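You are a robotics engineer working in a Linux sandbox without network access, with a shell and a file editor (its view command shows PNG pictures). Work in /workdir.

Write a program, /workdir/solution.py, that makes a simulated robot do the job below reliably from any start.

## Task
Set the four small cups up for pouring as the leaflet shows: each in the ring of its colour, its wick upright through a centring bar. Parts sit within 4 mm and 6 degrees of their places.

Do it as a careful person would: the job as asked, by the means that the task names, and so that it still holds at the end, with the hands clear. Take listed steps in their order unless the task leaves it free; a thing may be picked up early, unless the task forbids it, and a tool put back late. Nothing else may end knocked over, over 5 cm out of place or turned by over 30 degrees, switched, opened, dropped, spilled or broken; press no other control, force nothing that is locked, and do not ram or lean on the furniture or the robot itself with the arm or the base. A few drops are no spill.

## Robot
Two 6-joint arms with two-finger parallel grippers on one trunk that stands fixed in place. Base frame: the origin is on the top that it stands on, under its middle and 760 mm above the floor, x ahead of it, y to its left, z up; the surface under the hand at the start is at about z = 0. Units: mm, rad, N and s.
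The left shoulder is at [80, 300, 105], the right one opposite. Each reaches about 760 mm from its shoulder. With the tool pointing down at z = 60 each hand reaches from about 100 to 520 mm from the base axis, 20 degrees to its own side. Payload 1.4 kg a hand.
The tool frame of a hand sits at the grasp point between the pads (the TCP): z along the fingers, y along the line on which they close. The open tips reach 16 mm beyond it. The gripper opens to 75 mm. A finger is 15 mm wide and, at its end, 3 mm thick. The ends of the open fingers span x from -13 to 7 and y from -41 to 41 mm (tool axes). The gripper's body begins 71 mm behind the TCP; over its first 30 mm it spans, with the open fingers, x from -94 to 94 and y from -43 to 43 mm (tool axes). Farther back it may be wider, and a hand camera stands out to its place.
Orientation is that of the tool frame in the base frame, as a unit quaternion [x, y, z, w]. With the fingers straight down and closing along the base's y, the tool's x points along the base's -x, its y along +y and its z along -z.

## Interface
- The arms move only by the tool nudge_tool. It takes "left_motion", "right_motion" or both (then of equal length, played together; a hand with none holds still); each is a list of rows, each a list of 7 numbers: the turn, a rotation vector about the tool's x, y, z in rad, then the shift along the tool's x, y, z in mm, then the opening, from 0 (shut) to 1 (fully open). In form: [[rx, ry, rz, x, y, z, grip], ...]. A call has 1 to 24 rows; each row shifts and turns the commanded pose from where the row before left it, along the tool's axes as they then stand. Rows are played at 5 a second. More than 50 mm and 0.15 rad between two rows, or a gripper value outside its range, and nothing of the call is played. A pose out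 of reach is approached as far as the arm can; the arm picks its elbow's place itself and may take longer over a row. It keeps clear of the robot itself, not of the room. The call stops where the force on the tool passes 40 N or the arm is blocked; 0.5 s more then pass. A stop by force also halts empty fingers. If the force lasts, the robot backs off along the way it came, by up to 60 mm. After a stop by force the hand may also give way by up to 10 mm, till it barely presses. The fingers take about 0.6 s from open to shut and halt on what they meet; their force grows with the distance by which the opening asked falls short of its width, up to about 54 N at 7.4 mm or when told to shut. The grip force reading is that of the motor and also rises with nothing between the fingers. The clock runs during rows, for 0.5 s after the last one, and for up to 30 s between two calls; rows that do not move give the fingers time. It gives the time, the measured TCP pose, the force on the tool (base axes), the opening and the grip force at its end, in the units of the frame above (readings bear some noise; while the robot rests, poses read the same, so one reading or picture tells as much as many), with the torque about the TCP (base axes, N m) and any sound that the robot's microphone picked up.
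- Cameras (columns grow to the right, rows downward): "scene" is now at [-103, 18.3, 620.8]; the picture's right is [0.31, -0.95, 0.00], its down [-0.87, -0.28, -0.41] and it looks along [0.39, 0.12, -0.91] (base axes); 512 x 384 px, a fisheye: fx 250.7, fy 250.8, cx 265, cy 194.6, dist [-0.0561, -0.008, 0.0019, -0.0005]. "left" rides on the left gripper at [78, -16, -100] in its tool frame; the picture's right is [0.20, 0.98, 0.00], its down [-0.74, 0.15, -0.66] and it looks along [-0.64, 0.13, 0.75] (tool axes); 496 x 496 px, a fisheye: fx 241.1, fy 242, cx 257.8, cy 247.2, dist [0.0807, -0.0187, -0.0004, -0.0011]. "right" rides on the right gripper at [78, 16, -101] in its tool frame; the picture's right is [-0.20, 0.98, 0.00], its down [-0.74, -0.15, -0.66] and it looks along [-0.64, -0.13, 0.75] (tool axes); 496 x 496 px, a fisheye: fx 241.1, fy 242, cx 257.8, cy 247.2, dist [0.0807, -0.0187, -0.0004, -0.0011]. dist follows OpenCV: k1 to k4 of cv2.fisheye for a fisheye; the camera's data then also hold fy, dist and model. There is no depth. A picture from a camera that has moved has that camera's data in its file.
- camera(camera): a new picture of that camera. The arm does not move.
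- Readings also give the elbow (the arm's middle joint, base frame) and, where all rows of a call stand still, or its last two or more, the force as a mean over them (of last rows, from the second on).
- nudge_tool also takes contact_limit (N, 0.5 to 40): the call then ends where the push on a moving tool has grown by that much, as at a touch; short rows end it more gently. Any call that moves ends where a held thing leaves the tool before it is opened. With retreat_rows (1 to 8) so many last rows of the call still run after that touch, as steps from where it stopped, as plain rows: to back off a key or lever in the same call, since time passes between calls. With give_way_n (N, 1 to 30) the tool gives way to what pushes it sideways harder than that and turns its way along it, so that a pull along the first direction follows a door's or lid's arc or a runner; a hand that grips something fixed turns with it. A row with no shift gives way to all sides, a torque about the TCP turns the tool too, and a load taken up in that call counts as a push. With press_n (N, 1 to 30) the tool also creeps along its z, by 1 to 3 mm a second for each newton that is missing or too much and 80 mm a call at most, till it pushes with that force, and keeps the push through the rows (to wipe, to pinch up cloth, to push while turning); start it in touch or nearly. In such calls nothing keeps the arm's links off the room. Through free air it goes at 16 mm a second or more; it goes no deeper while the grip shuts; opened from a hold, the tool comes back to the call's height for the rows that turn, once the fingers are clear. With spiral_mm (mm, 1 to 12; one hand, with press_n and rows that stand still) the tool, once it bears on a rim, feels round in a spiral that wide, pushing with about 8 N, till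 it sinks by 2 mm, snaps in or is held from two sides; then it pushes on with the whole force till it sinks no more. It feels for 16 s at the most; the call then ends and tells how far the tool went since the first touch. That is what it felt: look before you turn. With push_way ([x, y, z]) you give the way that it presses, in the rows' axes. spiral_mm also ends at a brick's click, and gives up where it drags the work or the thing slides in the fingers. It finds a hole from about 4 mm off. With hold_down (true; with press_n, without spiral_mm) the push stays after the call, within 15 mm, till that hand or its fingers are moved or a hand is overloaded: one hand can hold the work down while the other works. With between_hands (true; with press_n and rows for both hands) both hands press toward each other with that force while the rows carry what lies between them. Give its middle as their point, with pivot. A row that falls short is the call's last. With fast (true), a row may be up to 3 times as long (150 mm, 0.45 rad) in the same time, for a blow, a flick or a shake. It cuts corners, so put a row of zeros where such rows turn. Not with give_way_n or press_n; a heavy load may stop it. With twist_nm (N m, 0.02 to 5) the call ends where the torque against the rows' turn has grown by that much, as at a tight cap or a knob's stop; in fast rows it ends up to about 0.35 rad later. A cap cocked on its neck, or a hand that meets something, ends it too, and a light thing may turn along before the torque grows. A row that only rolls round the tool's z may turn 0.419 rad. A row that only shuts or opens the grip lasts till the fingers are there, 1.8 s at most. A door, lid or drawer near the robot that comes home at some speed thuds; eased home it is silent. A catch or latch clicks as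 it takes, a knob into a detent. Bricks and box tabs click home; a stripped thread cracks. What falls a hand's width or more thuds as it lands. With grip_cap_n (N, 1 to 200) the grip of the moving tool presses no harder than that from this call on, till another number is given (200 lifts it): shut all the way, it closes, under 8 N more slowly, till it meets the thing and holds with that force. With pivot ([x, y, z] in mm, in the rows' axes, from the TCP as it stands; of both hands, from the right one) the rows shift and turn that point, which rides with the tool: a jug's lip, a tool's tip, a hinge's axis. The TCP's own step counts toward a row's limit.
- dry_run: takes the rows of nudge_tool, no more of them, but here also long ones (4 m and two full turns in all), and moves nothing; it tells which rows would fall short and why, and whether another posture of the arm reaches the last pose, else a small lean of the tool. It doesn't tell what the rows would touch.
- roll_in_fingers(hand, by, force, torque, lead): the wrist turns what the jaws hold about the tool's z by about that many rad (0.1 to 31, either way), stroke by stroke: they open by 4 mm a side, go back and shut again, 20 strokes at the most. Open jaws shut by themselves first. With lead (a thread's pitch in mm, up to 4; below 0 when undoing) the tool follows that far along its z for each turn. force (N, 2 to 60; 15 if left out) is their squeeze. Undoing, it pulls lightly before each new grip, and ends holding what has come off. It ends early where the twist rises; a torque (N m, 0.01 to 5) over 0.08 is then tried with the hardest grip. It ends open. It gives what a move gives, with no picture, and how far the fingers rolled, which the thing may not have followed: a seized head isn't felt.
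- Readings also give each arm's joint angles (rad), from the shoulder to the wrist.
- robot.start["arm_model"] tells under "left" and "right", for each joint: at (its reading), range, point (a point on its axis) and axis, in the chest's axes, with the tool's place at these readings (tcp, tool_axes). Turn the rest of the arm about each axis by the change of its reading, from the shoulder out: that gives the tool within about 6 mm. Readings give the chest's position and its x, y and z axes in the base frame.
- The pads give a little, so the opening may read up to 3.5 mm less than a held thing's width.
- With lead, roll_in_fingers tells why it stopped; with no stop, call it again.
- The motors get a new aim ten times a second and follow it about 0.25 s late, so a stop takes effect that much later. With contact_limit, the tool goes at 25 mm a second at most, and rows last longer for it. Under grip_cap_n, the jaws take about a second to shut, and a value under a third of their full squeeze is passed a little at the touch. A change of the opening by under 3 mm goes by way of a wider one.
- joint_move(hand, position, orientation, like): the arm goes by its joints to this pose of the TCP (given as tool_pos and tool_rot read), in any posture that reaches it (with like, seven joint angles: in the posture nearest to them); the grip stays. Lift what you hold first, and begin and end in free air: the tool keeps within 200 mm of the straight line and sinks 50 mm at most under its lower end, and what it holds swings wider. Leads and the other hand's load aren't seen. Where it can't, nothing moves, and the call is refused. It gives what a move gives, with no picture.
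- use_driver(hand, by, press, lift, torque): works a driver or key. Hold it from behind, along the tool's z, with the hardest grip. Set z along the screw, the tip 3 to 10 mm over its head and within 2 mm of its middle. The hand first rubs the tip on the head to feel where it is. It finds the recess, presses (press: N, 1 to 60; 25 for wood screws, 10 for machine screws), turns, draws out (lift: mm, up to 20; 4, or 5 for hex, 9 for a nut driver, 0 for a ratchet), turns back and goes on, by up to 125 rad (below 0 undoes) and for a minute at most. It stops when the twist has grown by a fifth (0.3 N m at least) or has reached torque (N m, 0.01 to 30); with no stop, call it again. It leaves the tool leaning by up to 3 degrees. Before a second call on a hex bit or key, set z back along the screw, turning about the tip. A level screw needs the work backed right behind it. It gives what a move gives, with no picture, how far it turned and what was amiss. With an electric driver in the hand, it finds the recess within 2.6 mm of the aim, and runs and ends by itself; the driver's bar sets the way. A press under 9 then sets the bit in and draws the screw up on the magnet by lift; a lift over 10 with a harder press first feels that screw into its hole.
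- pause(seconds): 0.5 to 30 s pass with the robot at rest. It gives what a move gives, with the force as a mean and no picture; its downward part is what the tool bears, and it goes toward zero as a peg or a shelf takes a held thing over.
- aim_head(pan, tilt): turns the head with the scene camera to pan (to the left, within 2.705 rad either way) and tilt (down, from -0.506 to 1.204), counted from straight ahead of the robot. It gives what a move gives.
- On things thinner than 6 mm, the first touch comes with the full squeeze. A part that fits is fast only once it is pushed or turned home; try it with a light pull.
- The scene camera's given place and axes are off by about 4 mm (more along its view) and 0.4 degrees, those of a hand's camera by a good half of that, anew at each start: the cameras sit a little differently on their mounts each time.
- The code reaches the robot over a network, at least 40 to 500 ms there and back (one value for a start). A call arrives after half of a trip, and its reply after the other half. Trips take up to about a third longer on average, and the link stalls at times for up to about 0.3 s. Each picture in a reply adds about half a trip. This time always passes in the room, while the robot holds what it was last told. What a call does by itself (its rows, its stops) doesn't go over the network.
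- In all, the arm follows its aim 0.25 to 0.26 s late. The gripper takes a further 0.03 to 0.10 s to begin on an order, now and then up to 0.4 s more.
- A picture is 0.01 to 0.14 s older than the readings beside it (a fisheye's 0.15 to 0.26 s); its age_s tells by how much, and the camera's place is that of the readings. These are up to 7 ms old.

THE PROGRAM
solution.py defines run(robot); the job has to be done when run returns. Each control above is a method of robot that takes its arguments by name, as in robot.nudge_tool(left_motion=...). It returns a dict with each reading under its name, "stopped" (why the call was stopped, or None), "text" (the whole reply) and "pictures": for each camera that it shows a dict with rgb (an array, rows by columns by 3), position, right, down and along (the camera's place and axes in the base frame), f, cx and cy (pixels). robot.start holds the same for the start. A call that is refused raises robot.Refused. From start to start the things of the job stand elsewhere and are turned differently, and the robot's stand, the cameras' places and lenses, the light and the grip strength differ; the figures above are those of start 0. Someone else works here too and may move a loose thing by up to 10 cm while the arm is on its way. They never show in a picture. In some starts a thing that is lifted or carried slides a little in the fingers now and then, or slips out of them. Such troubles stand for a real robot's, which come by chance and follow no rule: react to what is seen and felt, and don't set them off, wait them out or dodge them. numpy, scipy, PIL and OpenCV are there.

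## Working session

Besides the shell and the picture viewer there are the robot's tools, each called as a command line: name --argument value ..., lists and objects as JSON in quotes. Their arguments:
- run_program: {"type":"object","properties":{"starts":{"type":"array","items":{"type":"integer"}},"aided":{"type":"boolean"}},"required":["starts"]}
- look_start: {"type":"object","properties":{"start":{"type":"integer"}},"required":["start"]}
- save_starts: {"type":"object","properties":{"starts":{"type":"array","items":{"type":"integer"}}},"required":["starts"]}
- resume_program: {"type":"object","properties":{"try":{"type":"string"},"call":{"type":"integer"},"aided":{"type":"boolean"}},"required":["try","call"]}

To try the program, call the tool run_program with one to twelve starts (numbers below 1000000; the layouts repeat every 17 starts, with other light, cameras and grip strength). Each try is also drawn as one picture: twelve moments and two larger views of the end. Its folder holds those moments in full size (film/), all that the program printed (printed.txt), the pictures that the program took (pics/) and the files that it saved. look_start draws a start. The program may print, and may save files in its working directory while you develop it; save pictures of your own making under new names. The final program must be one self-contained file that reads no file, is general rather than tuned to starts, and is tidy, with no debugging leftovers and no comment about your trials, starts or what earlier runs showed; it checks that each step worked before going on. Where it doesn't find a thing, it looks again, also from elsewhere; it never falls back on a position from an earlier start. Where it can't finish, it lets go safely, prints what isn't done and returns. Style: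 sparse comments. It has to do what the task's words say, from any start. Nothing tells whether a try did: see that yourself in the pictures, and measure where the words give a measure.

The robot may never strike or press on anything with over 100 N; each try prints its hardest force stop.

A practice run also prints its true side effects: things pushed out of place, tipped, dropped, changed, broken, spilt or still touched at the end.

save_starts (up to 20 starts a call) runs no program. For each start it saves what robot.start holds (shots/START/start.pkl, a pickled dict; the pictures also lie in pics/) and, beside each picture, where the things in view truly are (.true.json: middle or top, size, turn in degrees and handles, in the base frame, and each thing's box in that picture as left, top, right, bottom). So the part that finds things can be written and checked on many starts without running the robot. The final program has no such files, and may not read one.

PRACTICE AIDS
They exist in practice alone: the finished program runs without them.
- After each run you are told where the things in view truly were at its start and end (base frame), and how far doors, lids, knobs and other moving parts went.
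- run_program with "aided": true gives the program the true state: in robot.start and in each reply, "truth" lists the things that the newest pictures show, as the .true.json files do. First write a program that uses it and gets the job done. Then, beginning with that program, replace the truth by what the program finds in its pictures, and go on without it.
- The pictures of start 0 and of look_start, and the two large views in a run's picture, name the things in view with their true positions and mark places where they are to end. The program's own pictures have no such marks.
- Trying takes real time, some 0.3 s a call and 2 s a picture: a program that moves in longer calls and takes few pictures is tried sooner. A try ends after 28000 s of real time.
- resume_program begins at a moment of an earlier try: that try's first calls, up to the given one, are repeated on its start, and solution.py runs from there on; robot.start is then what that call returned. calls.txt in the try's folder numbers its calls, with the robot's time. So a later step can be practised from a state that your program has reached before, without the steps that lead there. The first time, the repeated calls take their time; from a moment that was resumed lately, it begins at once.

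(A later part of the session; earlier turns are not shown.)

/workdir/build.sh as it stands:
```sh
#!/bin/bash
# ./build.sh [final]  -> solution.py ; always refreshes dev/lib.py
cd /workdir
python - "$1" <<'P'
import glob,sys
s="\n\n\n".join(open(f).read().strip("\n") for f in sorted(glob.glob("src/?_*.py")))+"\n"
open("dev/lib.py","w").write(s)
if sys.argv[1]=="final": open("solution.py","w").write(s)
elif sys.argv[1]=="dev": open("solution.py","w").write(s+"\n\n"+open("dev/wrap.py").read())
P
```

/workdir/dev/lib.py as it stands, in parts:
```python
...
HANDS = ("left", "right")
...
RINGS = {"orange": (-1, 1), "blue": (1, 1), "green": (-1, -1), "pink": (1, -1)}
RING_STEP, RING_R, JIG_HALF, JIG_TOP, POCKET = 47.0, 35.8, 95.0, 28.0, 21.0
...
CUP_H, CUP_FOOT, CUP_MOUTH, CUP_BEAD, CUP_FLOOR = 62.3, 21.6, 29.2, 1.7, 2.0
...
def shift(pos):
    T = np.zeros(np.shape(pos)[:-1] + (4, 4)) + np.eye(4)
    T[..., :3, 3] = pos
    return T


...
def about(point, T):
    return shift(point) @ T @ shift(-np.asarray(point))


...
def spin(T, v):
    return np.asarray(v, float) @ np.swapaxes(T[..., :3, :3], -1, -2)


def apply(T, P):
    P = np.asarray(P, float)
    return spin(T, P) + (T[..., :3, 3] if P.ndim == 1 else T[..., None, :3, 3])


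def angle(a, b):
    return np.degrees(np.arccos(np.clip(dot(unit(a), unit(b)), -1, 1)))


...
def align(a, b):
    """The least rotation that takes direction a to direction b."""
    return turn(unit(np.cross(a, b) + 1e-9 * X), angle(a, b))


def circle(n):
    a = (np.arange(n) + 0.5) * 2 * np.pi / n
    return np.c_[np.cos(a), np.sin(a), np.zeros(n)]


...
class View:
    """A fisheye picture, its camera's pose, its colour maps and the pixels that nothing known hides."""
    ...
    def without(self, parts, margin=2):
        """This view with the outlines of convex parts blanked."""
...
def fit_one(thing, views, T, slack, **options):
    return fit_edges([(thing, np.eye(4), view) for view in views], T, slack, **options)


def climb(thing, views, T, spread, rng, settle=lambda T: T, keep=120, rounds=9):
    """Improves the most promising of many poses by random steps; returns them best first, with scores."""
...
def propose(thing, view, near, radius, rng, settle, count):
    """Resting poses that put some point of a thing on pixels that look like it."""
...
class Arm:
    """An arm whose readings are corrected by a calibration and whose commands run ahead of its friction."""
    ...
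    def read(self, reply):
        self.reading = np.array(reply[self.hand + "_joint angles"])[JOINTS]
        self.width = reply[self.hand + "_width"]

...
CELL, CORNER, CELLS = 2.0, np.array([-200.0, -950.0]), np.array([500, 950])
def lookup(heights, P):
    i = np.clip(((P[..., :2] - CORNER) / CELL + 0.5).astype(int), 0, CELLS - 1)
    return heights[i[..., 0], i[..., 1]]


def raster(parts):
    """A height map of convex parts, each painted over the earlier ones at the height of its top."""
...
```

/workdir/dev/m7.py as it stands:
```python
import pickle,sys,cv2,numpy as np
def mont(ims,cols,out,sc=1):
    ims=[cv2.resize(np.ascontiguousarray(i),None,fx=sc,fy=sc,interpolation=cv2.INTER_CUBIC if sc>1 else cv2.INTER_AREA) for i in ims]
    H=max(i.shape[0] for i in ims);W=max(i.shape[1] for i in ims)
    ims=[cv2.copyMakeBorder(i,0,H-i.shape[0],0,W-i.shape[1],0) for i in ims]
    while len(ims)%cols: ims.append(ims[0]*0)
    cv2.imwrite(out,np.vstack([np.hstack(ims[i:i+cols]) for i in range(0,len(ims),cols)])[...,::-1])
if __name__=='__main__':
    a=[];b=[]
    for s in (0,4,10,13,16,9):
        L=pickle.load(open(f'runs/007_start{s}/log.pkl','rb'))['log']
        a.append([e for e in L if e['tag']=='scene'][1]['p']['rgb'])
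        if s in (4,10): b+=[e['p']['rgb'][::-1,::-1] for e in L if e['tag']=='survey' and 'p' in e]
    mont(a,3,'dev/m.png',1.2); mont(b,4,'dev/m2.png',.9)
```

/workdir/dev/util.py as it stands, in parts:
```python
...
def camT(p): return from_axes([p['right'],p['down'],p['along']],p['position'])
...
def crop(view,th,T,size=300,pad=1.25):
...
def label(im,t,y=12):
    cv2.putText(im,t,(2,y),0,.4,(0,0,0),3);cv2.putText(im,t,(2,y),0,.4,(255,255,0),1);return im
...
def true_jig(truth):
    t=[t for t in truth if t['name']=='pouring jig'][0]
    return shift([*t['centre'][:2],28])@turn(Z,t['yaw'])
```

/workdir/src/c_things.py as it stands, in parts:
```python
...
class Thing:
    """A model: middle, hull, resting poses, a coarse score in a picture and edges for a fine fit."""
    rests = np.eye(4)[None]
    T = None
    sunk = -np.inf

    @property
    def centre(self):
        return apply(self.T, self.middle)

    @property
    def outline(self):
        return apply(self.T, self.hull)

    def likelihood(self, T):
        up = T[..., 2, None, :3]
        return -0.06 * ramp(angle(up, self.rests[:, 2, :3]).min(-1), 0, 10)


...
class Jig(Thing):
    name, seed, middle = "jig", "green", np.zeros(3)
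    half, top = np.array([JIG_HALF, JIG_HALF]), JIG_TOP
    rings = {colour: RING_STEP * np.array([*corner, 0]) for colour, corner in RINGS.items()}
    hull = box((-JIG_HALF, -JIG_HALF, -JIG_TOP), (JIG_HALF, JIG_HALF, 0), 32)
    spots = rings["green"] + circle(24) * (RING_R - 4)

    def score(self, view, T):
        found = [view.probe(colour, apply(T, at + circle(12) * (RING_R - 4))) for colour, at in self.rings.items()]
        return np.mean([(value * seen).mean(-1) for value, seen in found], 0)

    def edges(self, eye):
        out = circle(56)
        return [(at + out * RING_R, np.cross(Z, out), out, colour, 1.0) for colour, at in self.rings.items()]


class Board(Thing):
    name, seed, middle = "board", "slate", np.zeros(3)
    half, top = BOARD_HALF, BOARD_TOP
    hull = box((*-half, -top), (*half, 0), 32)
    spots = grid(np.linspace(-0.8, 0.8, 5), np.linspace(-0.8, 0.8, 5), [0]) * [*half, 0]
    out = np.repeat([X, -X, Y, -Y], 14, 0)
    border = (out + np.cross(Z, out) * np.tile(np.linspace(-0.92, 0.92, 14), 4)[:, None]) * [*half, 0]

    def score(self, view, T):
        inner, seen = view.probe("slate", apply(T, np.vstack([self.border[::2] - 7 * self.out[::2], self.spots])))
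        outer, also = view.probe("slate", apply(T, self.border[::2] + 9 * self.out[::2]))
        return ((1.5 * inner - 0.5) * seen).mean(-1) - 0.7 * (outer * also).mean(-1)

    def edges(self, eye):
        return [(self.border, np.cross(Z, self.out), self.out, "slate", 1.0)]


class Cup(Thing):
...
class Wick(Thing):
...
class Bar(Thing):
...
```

View /workdir/dev/m2.png

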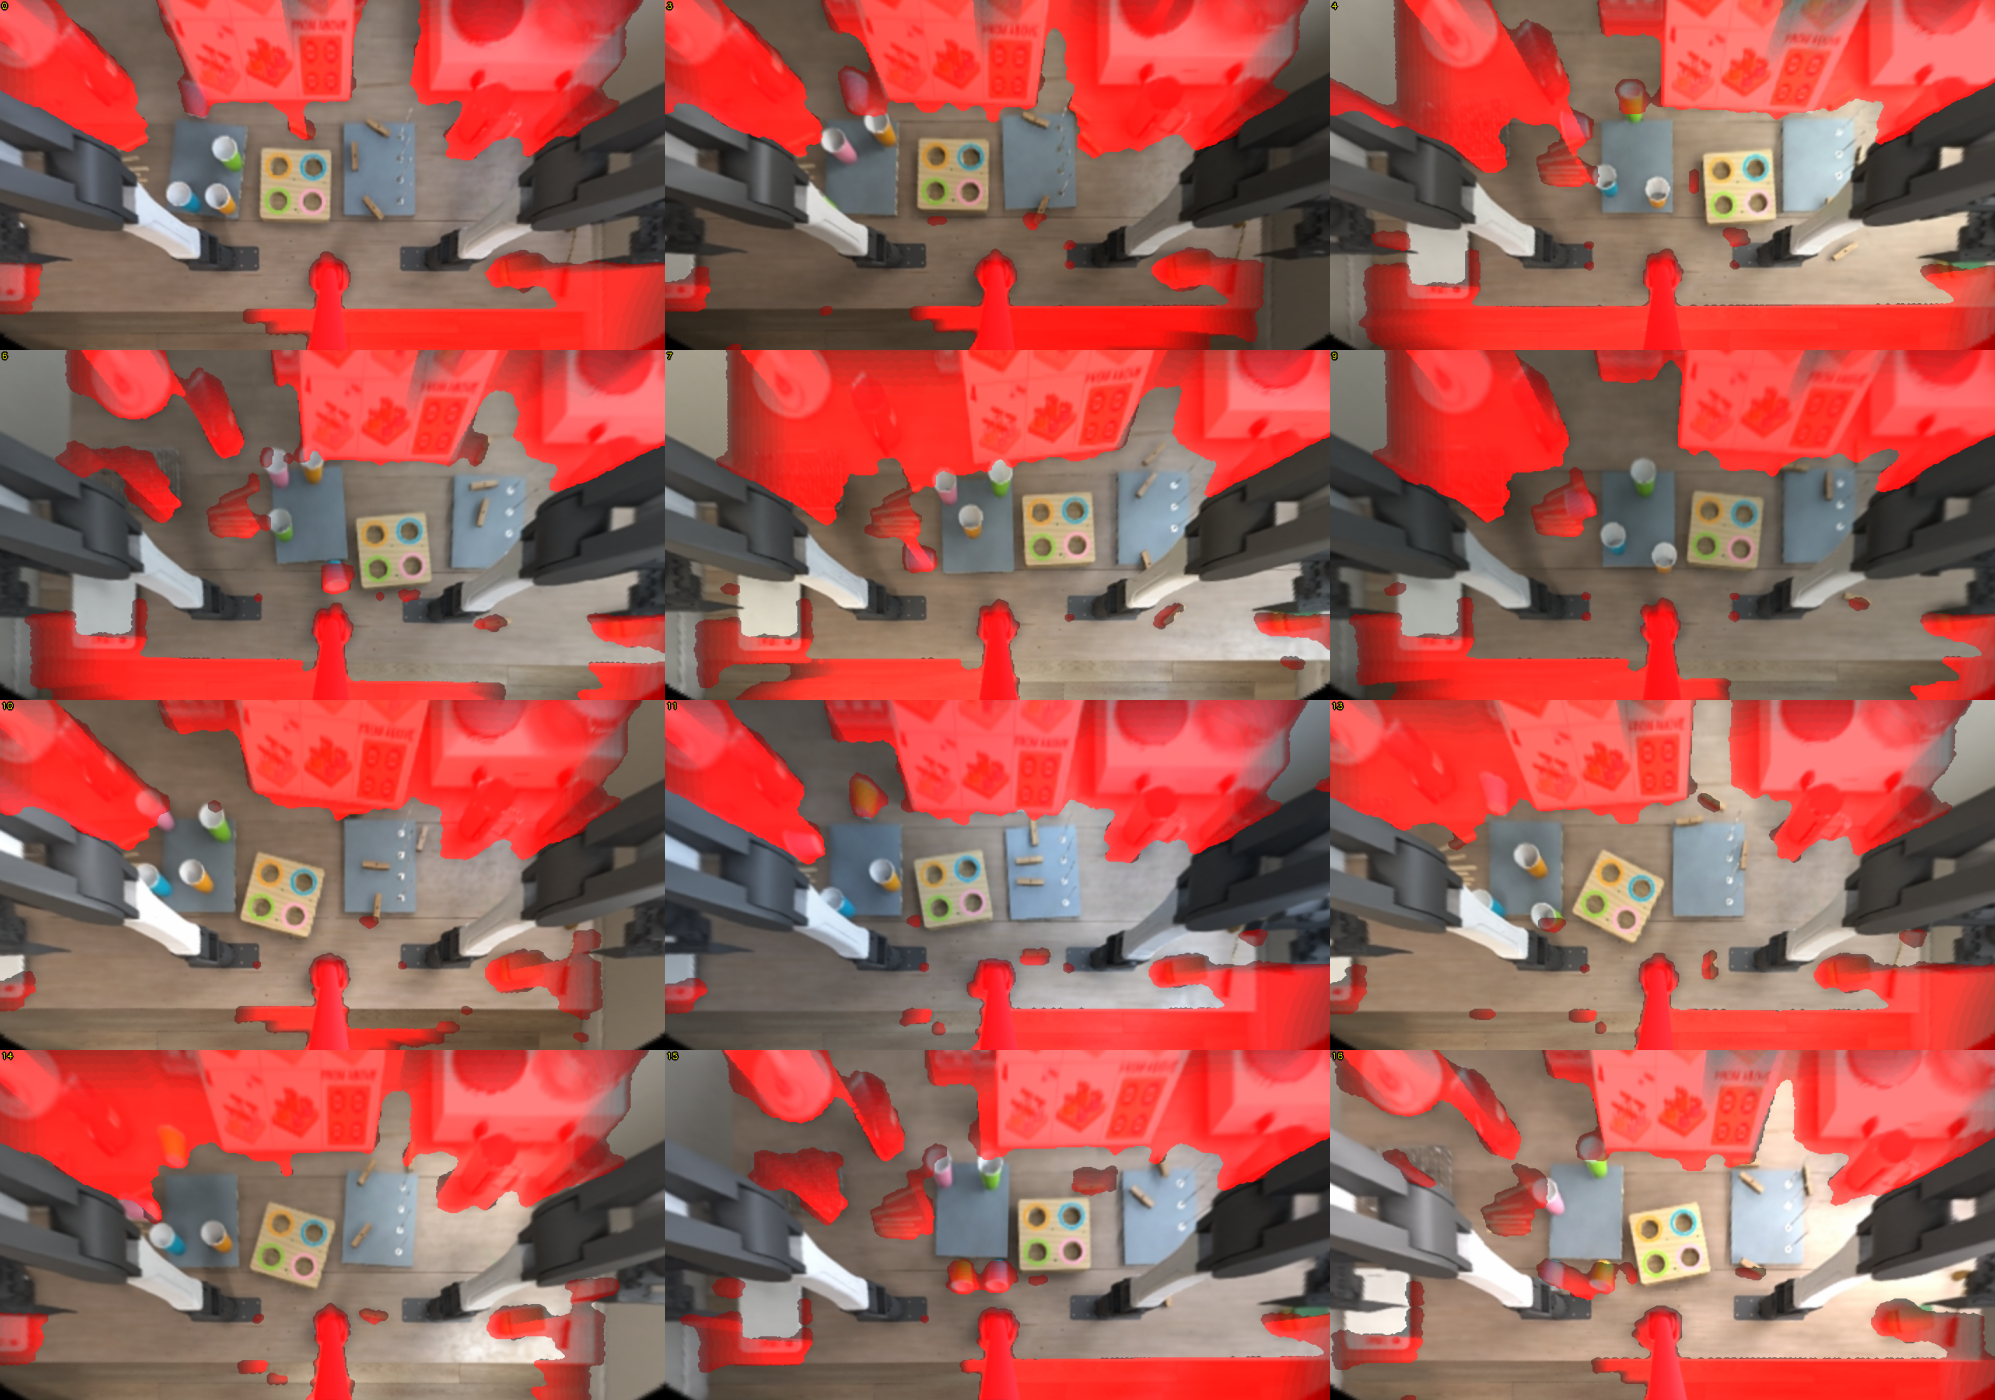

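```bash
cd /workdir && cat > src/f_world.py <<'E'
# ---------------------------------------------------------------- what is where

class World:
    """The things of the job, where they were last seen, and the search for them in pictures."""

    def __init__(self):
        self.rng = np.random.default_rng(0)
        self.jig, self.boards = Jig(), []
        self.cups, self.wicks, self.bars = [Cup(c) for c in RINGS], [Wick() for _ in RINGS], [Bar() for _ in RINGS]
        self.loose = self.cups + self.wicks + self.bars
        self.clutter = np.zeros(CELLS, np.float32)

    def known(self, *besides):
        return [thing for thing in (self.jig, *self.boards, *self.loose) if thing.T is not None and thing not in besides]

    def ground(self, thing):
        """The heights of what a thing may rest on."""
        parts = [slab.outline for slab in (*self.boards, self.jig)]
        parts += [apply(self.jig.T, at + circle(16) * 26 - POCKET * Z) for at in self.jig.rings.values()]
        for cup in self.cups:
            if cup.ring and cup is not thing:
                parts += [cup.outline, apply(cup.T, circle(16) * 25 + CUP_FLOOR * Z)]
        return raster(parts)

    def settler(self, thing):
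        """A function that lowers or lifts poses of a thing until it touches what is below."""
        ground = self.ground(thing) if thing in self.loose else np.zeros(CELLS)

        def settle(T):
            P = apply(T, thing.hull)
            return shift((lookup(ground, P) - P[..., 2]).max(-1)[..., None] * Z) @ T
        return settle

    def facing(self, thing, view):
        """A view without the loose things that stand between the camera and a thing."""
        far = np.linalg.norm(thing.centre - view.eye)
        return view.without([other.outline for other in self.loose if other.sure and other is not thing
                             and np.linalg.norm(other.centre - view.eye) < far and other.centre[2] > thing.outline[:, 2].min()])

    def refine(self, thing, views, T):
        """The edge fit of a resting thing, tried again level if it is nearly so."""
        fit = fit_one(thing, views, T, np.array([8, 8, 2.5, 4, 4, 6]))
        ups = thing.rests[:, 2, :3] if isinstance(thing, Bar) else thing.rests[:1, 2, :3]
        up = ups[np.argmin(angle(ups, fit.T[2, :3]))]
        if angle(up, fit.T[2, :3]) < 4.5:
            level = about(apply(fit.T, thing.middle), align(spin(fit.T, up), Z)) @ fit.T
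            settled = self.settler(thing)(level)
            level = settled if abs(settled[2, 3] - level[2, 3]) < 5 else level
            return fit_one(thing, views, level, np.array([6, 6, 1.5, 0.5, 0.5, 5]), reaches=(4, 3, 2, 2))
        return fit

    def candidates(self, thing, view, near, radius):
        """Distinct poses at which a thing may lie, with their scores, best first."""
        settle = self.settler(thing)
        T = propose(thing, view, near, radius, self.rng, settle, 12000)
        if not len(T):
            return []
        T, scores = climb(thing, [view], T, thing.spread, self.rng, settle)
        centres, found = apply(T, thing.middle), []
        for i in range(len(T)):
            if all(np.linalg.norm(centres[i] - centres[j]) > 25 for j in found):
                found.append(i)
        return [(T[i], scores[i]) for i in found]
E
python - <<'E'
s=open('/workdir/src/c_things.py').read()
s=s.replace('''    T = None
    sunk = -np.inf
''','''    spread = np.array([4, 4, 0, 8, 8, 10])
    T, sure, ring, sunk = None, False, None, -np.inf
''')
s=s.replace('''    name, seed, middle = "jig", "green", np.zeros(3)
''','''    name, seed, middle, spread = "jig", "green", np.zeros(3), np.array([6, 6, 0, 0, 0, 5])
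''')
s=s.replace('''    name, seed, middle = "board", "slate", np.zeros(3)
''','''    name, seed, middle, spread = "board", "slate", np.zeros(3), np.array([15, 15, 0, 0, 0, 8])
''')
open('/workdir/src/c_things.py','w').write(s)
E
./build.sh; cat >> dev/util.py <<'E'
def arms_outline(start,qs):
    out=[]
    class R: pass
    r=R(); r.start=start
    for h in HANDS:
        a=Arm(r,h); a.reading=a.command=qs[h]; out+=a.outline()
    return out
NAMES={'small casting cup':Cup,'short waxed wick':Wick,'wick centring bar':Bar}
def nearest(truth,th,T):
    c=apply(T,th.middle); L=[t for t in truth if NAMES.get(t['name']) is type(th)]
    if not L: return 999,None
    d=[np.linalg.norm(np.array(t['centre'])-c) for t in L]; i=int(np.argmin(d)); return d[i],L[i]
E
cat > dev/v2.py <<'E'
from util import *
ims=[]
for s in (0,3,4,6,7,9,10,11,13,14,15,16):
    D=pickle.load(open(f'../runs/007_start{s}/log.pkl','rb')); L=D['log']
    e=[e for e in L if e['tag']=='scene'][1]
    v0=View(e['p'],camT(e['p'])); arms=arms_outline(D['start'],e['qs']); v=v0.without(arms)
    W=World(); t=time.time(); near=np.array([250,0])
    T,sc=W.candidates(W.jig,v,near,450)[0]; W.jig.T=fit_one(W.jig,[v],T,np.array([8,8,.5,.2,.2,4])).T
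    tj=true_jig(e['truth']); d=tj[:3,3]-W.jig.T[:3,3]; v.T=shift(d)@v.T; W.jig.T=shift(d)@W.jig.T
    for k in range(2):
        B=Board(); vv=v.without([x.outline for x in W.known()])
        T,sc=W.candidates(B,vv,near,600)[0]; B.T=fit_one(B,[vv],T,np.array([8,8,.5,.2,.2,3])).T; W.boards.append(B)
    print('==',s,f'{time.time()-t:.1f}')
    for th in W.cups+W.bars+W.wicks[:1]:
        t=time.time()
        vv=v.without([x.outline for x in W.known(*W.boards)])
        out=[]
        for k,(T,sc) in enumerate(W.candidates(th,vv,near,650)[:3]):
            f=W.refine(th,[vv],T); d,tt=nearest(e['truth'],th,f.T)
            out.append(f'{sc:.2f} s{f.support:.2f} v{f.seen:.2f} '+(f'e{d:.0f} t{angle(f.T[:3,2],Z):.0f}/{tt["tilt"]}' if d<25 else f'FALSE{f.T[:2,3].round()}'))
            if k==0:
                th.T=f.T; ims.append(label(crop(vv,th,f.T,110,1.6),f'{s} {sc:.2f} {f.support:.2f}'))
        print(' ',th.name[:6],' | '.join(out),f'{time.time()-t:.1f}s')
mont(ims,18,'m.png',1)
E
cd dev; python v2.py
```

```text
== 0 5.1
  orange 0.40 s0.61 v1.00 e1 t0/0 0.7s
  blue c 0.42 s0.61 v0.54 e2 t0/0 0.7s
  green  0.61 s0.65 v1.00 e1 t0/0 1.0s
  pink c 0.89 s0.68 v1.00 e3 t55/57 | 0.67 s0.30 v1.00 FALSE[493. 387.] 0.8s
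  bar 1.00 s0.70 v1.00 e2 t0/0 | 0.95 s0.64 v1.00 e2 t0/0 | 0.93 s0.62 v1.00 e1 t0/0 0.7s
  bar 0.95 s0.64 v1.00 e2 t0/0 | 0.93 s0.62 v1.00 e1 t0/0 | 0.90 s0.37 v1.00 FALSE[610. 203.] 0.7s
  bar 0.93 s0.54 v1.00 e2 t7/0 | 0.90 s0.37 v1.00 FALSE[610. 203.] | 0.86 s0.54 v1.00 FALSE[  15. -497.] 0.7s
  bar 0.90 s0.37 v1.00 FALSE[610. 203.] | 0.86 s0.49 v1.00 FALSE[  15. -497.] | 0.85 s0.55 v1.00 e3 t0/0 0.7s
  wick 1.03 s0.73 v1.00 FALSE[  9. -30.] | 1.02 s0.68 v1.00 FALSE[-19. -31.] | 1.00 s0.63 v1.00 FALSE[507.  54.] 0.7s
== 3 4.3
  orange 0.45 s0.66 v1.00 e4 t5/0 | 0.38 s0.18 v1.00 FALSE[359. 298.] 0.7s
  blue c 0.82 s0.64 v0.84 e3 t85/83 | 0.54 s0.34 v1.00 FALSE[525. 390.] 0.9s
  green  0.34 s0.24 v1.00 FALSE[868. 215.] | 0.34 s0.40 v1.00 FALSE[899. 193.] | 0.31 s0.45 v1.00 FALSE[617. 193.] 1.6s
  pink c 0.72 s0.64 v1.00 e4 t0/0 | 0.59 s0.25 v1.00 FALSE[328. 404.] 1.0s
  bar 0.92 s0.67 v1.00 e3 t0/0 | 0.91 s0.72 v1.00 e4 t0/15 | 0.88 s0.40 v1.00 FALSE[610. 127.] 1.1s
  bar 0.91 s0.72 v1.00 e4 t0/15 | 0.88 s0.40 v1.00 FALSE[610. 127.] | 0.83 s0.66 v1.00 e3 t0/0 1.0s
  bar 0.88 s0.40 v1.00 FALSE[610. 127.] | 0.82 s0.66 v1.00 e3 t0/0 | 0.82 s0.36 v1.00 FALSE[828. -35.] 1.1s
  bar 0.83 s0.66 v1.00 e3 t0/0 | 0.82 s0.53 v1.00 FALSE[557.  69.] | 0.82 s0.37 v1.00 FALSE[829. -35.] 1.0s
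  wick 1.03 s0.73 v1.00 FALSE[-20. -33.] | 0.99 s0.57 v1.00 FALSE[ 12. -37.] | 0.98 s0.68 v1.00 FALSE[-20.  31.] 0.9s
== 4 5.7
  orange 0.35 s0.29 v1.00 FALSE[199.  69.] | 0.34 s0.45 v1.00 e5 t11/0 | 0.34 s0.20 v1.00 e21 t19/0 1.5s
  blue c 0.50 s0.59 v1.00 e3 t0/0 1.2s
  green  0.80 s0.73 v1.00 e1 t16/17 | 0.61 s0.26 v1.00 FALSE[449.  75.] 1.5s
  pink c 0.82 s0.71 v1.00 e4 t87/85 1.1s
  bar 0.89 s0.44 v1.00 FALSE[ 580. -227.] | 0.84 s0.53 v1.00 FALSE[ 564. -194.] | 0.84 s0.42 v1.00 FALSE[ 568. -255.] 1.1s
  bar 0.89 s0.39 v1.00 FALSE[ 844. -286.] | 0.85 s0.46 v1.00 FALSE[ 824. -257.] | 0.78 s0.44 v1.00 FALSE[ 538. -262.] 1.0s
  bar 0.78 s0.49 v1.00 FALSE[ 540. -266.] | 0.75 s0.50 v1.00 FALSE[ 577. -345.] | 0.75 s0.44 v1.00 FALSE[555. -62.] 1.0s
  bar 0.75 s0.37 v1.00 FALSE[557. -61.] | 0.75 s0.50 v1.00 FALSE[ 577. -345.] | 0.75 s0.61 v1.00 FALSE[802. -85.] 0.9s
  wick 1.03 s0.66 v1.00 FALSE[-14. -34.] | 0.99 s0.72 v1.00 FALSE[  2. -32.] | 0.98 s0.73 v1.00 FALSE[732.  -6.] 0.8s
== 6 5.9
  orange 0.43 s0.51 v1.00 e6 t5/0 0.7s
  blue c 0.80 s0.80 v1.00 e2 t82/83 | 0.53 s0.28 v1.00 FALSE[153. -10.] 0.8s
  green  0.50 s0.62 v1.00 e4 t0/0 0.9s
  pink c 0.69 s0.64 v1.00 e5 t0/0 0.8s
  bar 0.92 s0.63 v1.00 e5 t0/0 | 0.90 s0.42 v1.00 FALSE[ 596. -135.] | 0.89 s0.39 v1.00 FALSE[ 868. -174.] 0.8s
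  bar 0.90 s0.43 v1.00 FALSE[ 596. -135.] | 0.89 s0.38 v1.00 FALSE[ 869. -174.] | 0.84 s0.41 v1.00 FALSE[ 582. -164.] 0.7s
  bar 0.88 s0.37 v1.00 FALSE[ 862. -170.] | 0.83 s0.67 v1.00 e7 t0/0 | 0.82 s0.47 v1.00 FALSE[ 833. -146.] 0.7s
  bar 0.83 s0.67 v1.00 e7 t0/0 | 0.80 s0.40 v1.00 e5 t0/0 | 0.78 s0.51 v1.00 FALSE[ 561. -179.] 0.8s
  wick 1.01 s0.66 v1.00 FALSE[-15. -27.] | 0.99 s0.61 v1.00 FALSE[ 488. -241.] | 0.96 s0.66 v1.00 FALSE[-16.  37.] 0.8s
== 7 4.1
  orange 0.35 s0.20 v1.00 FALSE[227.  22.] | 0.34 s0.57 v1.00 e1 t0/0 | 0.33 s0.11 v1.00 FALSE[243.  63.] 0.8s
  blue c 0.83 s0.77 v1.00 e3 t84/83 0.7s
  green  0.58 s0.64 v1.00 e1 t0/0 | 0.44 s0.21 v1.00 FALSE[368.   6.] 0.8s
  pink c 0.60 s0.60 v1.00 e3 t0/0 | 0.49 s0.18 v1.00 FALSE[352. 116.] | 0.43 s0.24 v1.00 FALSE[338. 125.] 0.8s
  bar 0.89 s0.38 v1.00 FALSE[ 597. -142.] | 0.89 s0.37 v1.00 FALSE[ 858. -164.] | 0.86 s0.42 v1.00 FALSE[ 575. -113.] 0.7s
  bar 0.89 s0.37 v1.00 FALSE[ 871. -167.] | 0.86 s0.46 v1.00 FALSE[ 843. -157.] | 0.84 s0.48 v1.00 FALSE[ 836. -139.] 0.6s
  bar 0.78 s0.51 v1.00 FALSE[ 569. -198.] | 0.78 s0.35 v1.00 FALSE[ 810. -306.] | 0.78 s0.47 v1.00 FALSE[544.  17.] 0.7s
  bar 0.80 s0.58 v1.00 e4 t0/0 | 0.78 s0.36 v1.00 FALSE[ 811. -306.] | 0.78 s0.38 v1.00 FALSE[546.  14.] 0.8s
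  wick 1.01 s0.70 v1.00 FALSE[-18. -31.] | 0.99 s0.76 v1.00 FALSE[ 693. -352.] | 0.99 s0.69 v1.00 FALSE[-20.  30.] 0.7s
== 9 3.8
  orange 0.36 s0.76 v1.00 e6 t14/0 | 0.32 s0.19 v1.00 FALSE[191.  21.] 0.7s
  blue c 0.50 s0.52 v1.00 e4 t0/0 0.8s
  green  0.58 s0.59 v1.00 e5 t0/0 1.0s
  pink c 0.86 s0.64 v1.00 e5 t79/83 0.9s
  bar 0.88 s0.34 v1.00 FALSE[ 615. -289.] | 0.85 s0.52 v1.00 e2 t0/0 | 0.84 s0.40 v1.00 FALSE[ 592. -254.] 0.7s
  bar 0.85 s0.49 v1.00 e3 t180/0 | 0.83 s0.46 v1.00 e7 t180/0 | 0.76 s0.35 v1.00 FALSE[ 591. -110.] 0.7s
  bar 0.83 s0.46 v1.00 e7 t180/0 | 0.76 s0.35 v1.00 FALSE[ 591. -110.] | 0.75 s0.47 v1.00 FALSE[ 568. -317.] 0.7s
  bar 0.75 s0.51 v1.00 FALSE[ 565. -335.] | 0.74 s0.38 v1.00 FALSE[ 586. -114.] | 0.73 s0.52 v1.00 FALSE[ 577. -337.] 0.7s
  wick 0.98 s0.66 v1.00 FALSE[-22. -30.] | 0.98 s0.62 v1.00 FALSE[-25.  31.] | 0.96 s0.68 v1.00 FALSE[ 671. -513.] 0.7s
== 10 3.9
  orange 0.42 s0.60 v1.00 e5 t0/0 | 0.39 s0.26 v1.00 FALSE[235. 342.] | 0.39 s0.16 v1.00 FALSE[241. 316.] 0.8s
  blue c 0.34 s0.37 v1.00 FALSE[911. -67.] | 0.33 s0.43 v1.00 FALSE[920. -44.] | 0.24 s0.07 v0.38 FALSE[222. 411.] 0.9s
  green  0.67 s0.67 v1.00 e3 t0/0 | 0.51 s0.23 v1.00 FALSE[382. 291.] 0.8s
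  pink c 0.75 s0.66 v1.00 e8 t0/0 0.8s
  bar 0.98 s0.66 v1.00 e2 t0/0 | 0.98 s0.69 v1.00 e4 t6/0 | 0.89 s0.42 v1.00 FALSE[896.  18.] 0.7s
  bar 0.98 s0.69 v1.00 e4 t6/0 | 0.88 s0.42 v1.00 FALSE[896.  18.] | 0.86 s0.36 v1.00 FALSE[619.  17.] 0.7s
  bar 0.89 s0.42 v1.00 FALSE[896.  18.] | 0.86 s0.37 v1.00 FALSE[620.  17.] | 0.85 s0.52 v1.00 FALSE[863.  39.] 0.7s
  bar 0.86 s0.37 v1.00 FALSE[620.  17.] | 0.83 s0.36 v1.00 FALSE[ 821. -171.] | 0.83 s0.39 v1.00 FALSE[584.  45.] 0.8s
  wick 1.03 s0.73 v1.00 FALSE[  7. -32.] | 0.98 s0.71 v1.00 FALSE[ 680. -162.] | 0.98 s0.67 v1.00 FALSE[ 671. -422.] 0.7s
== 11 3.9
  orange 0.36 s0.59 v1.00 e4 t5/0 | 0.30 s0.23 v1.00 FALSE[ -35. -453.] | 0.18 s0.20 v0.82 FALSE[256. 275.] 0.8s
  blue c 0.36 s0.29 v1.00 FALSE[869. -50.] | 0.36 s0.30 v1.00 FALSE[804. -56.] | 0.36 s0.40 v1.00 FALSE[ 710. -194.] 0.9s
  green  0.87 s0.59 v1.00 e4 t81/83 | 0.72 s0.31 v1.00 FALSE[516. 369.] | 0.66 s0.22 v1.00 FALSE[507. 372.] 1.0s
  pink c 0.96 s0.77 v0.90 e3 t82/84 | 0.79 s0.27 v1.00 FALSE[378. 548.] 0.7s
  bar 0.91 s0.34 v1.00 FALSE[580.  59.] | 0.90 s0.59 v1.00 e3 t9/0 | 0.90 s0.38 v1.00 FALSE[844.  57.] 0.7s
  bar 0.90 s0.38 v1.00 FALSE[844.  57.] | 0.84 s0.36 v1.00 FALSE[ 798. -132.] | 0.84 s0.56 v1.00 FALSE[  21. -475.] 0.7s
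  bar 0.90 s0.59 v1.00 e3 t9/0 | 0.84 s0.35 v1.00 FALSE[ 798. -132.] | 0.80 s0.47 v0.99 FALSE[  22. -482.] 0.7s
  bar 0.84 s0.36 v1.00 FALSE[ 798. -132.] | 0.80 s0.59 v0.86 FALSE[  27. -488.] | 0.79 s0.47 v1.00 FALSE[542.   1.] 0.7s
  wick 1.01 s0.71 v1.00 FALSE[-18. -28.] | 0.98 s0.60 v1.00 FALSE[ 15. -32.] | 0.98 s0.61 v1.00 FALSE[-12.  32.] 0.7s
== 13 4.3
  orange 0.40 s0.60 v1.00 e5 t0/0 | 0.39 s0.18 v1.00 FALSE[278. 327.] | 0.31 s0.30 v1.00 FALSE[294. 324.] 0.9s
  blue c 0.36 s0.31 v1.00 FALSE[889. 123.] | 0.36 s0.21 v1.00 FALSE[870. 108.] | 0.34 s0.33 v1.00 FALSE[913. 151.] 0.9s
  green  0.43 s0.54 v0.88 e3 t18/17 | 0.34 s0.11 v1.00 FALSE[196. 291.] 0.8s
  pink c 0.86 s0.69 v1.00 e10 t79/83 | 0.58 s0.25 v1.00 FALSE[500. 469.] 0.8s
  bar 0.91 s0.33 v1.00 FALSE[597. 180.] | 0.90 s0.37 v1.00 FALSE[876. 220.] | 0.89 s0.69 v1.00 e4 t7/0 0.7s
  bar 0.89 s0.69 v1.00 e4 t7/0 | 0.87 s0.60 v1.00 e2 t0/0 | 0.87 s0.58 v1.00 e2 t0/0 0.8s
  bar 0.87 s0.60 v1.00 e2 t0/0 | 0.87 s0.58 v1.00 e2 t0/0 | 0.85 s0.44 v1.00 e5 t0/0 0.8s
  bar 0.90 s0.37 v1.00 FALSE[876. 220.] | 0.87 s0.58 v1.00 e2 t0/0 | 0.85 s0.44 v1.00 e5 t0/0 0.8s
  wick 1.03 s0.74 v1.00 FALSE[  3. -30.] | 1.00 s0.71 v1.00 FALSE[-18. -32.] | 0.97 s0.59 v1.00 FALSE[513. -38.] 0.8s
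== 14 4.6
  orange 0.38 s0.65 v1.00 e3 t5/0 | 0.28 s0.11 v1.00 FALSE[267. 296.] 0.8s
  blue c 0.38 s0.19 v0.74 FALSE[237. 405.] | 0.35 s0.26 v1.00 FALSE[891.  61.] | 0.35 s0.44 v1.00 FALSE[931.  97.] 0.9s
  green  0.84 s0.63 v1.00 e2 t87/83 | 0.49 s0.39 v1.00 FALSE[526. 443.] 0.8s
  pink c 0.58 s0.70 v0.69 e4 t81/83 | 0.43 s0.35 v0.81 FALSE[329. 525.] | 0.43 s0.44 v0.29 FALSE[352. 529.] 0.8s
  bar 0.97 s0.62 v1.00 e2 t0/0 | 0.87 s0.33 v1.00 FALSE[614. 134.] | 0.86 s0.62 v1.00 e2 t7/0 0.8s
  bar 0.88 s0.39 v1.00 FALSE[897. 154.] | 0.87 s0.33 v1.00 FALSE[614. 134.] | 0.86 s0.61 v1.00 e2 t7/0 0.8s
  bar 0.87 s0.34 v1.00 FALSE[614. 134.] | 0.86 s0.62 v1.00 e2 t7/0 | 0.85 s0.53 v1.00 e2 t0/0 0.7s
  bar 0.86 s0.62 v1.00 e2 t7/0 | 0.85 s0.53 v1.00 e2 t0/0 | 0.82 s0.50 v0.98 FALSE[  25. -497.] 1.1s
  wick 1.01 s0.69 v1.00 FALSE[-20. -30.] | 1.00 s0.68 v1.00 FALSE[  6. -31.] | 0.99 s0.63 v1.00 FALSE[514. -75.] 0.9s
== 15 4.3
  orange 0.67 s0.77 v1.00 e7 t82/83 | 0.41 s0.24 v1.00 e23 t38/83 0.9s
  blue c 0.82 s0.79 v1.00 e5 t82/83 1.4s
  green  0.55 s0.57 v1.00 e4 t0/0 1.1s
  pink c 0.70 s0.59 v1.00 e6 t5/0 0.9s
  bar 0.89 s0.38 v1.00 FALSE[ 629. -218.] | 0.84 s0.47 v1.00 FALSE[ 609. -189.] | 0.80 s0.37 v1.00 FALSE[ 619. -256.] 0.9s
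  bar 0.78 s0.50 v1.00 FALSE[ 578. -248.] | 0.77 s0.56 v1.00 e4 t0/0 | 0.76 s0.36 v1.00 FALSE[591. -52.] 1.1s
  bar 0.77 s0.56 v1.00 e4 t0/0 | 0.76 s0.36 v1.00 FALSE[590. -52.] | 0.73 s0.44 v1.00 e5 t20/18 1.1s
  bar 0.79 s0.46 v1.00 FALSE[ 863. -239.] | 0.76 s0.36 v1.00 FALSE[590. -52.] | 0.75 s0.42 v1.00 e6 t101/18 1.0s
  wick 1.02 s0.65 v1.00 FALSE[  3. -31.] | 1.02 s0.71 v1.00 FALSE[-25. -30.] | 0.99 s0.62 v1.00 FALSE[-24.  31.] 0.9s
== 16 5.2
  orange 0.47 s0.72 v1.00 e4 t82/83 | 0.42 s0.14 v1.00 FALSE[169. 162.] | 0.34 s0.32 v1.00 FALSE[206. 143.] 1.7s
  blue c 0.45 s0.78 v0.61 e5 t80/83 | 0.36 s0.24 v1.00 FALSE[ 889. -154.] | 0.26 s0.30 v1.00 e22 t63/83 1.0s
  green  0.64 s0.60 v1.00 e6 t0/0 | 0.55 s0.19 v1.00 FALSE[426. 171.] | 0.44 s0.20 v1.00 FALSE[421. 187.] 1.3s
  pink c 0.66 s0.57 v1.00 e7 t0/0 | 0.51 s0.23 v1.00 FALSE[326. 292.] 1.1s
  bar 0.94 s0.64 v1.00 e3 t180/0 | 0.89 s0.39 v1.00 FALSE[904. -55.] | 0.89 s0.37 v1.00 FALSE[622. -44.] 1.0s
  bar 0.89 s0.37 v1.00 FALSE[622. -44.] | 0.88 s0.40 v1.00 FALSE[893. -52.] | 0.87 s0.42 v1.00 e8 t180/20 0.8s
  bar 0.89 s0.39 v1.00 FALSE[894. -52.] | 0.87 s0.47 v1.00 e4 t175/20 | 0.84 s0.42 v1.00 FALSE[872. -27.] 0.9s
  bar 0.87 s0.47 v1.00 e7 t0/20 | 0.80 s0.51 v1.00 FALSE[577. -86.] | 0.79 s0.38 v1.00 FALSE[ 845. -243.] 1.1s
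  wick 1.03 s0.73 v1.00 FALSE[  6. -32.] | 1.01 s0.68 v1.00 FALSE[-22.  32.] | 1.01 s0.70 v1.00 FALSE[-23. -31.] 1.1s
```

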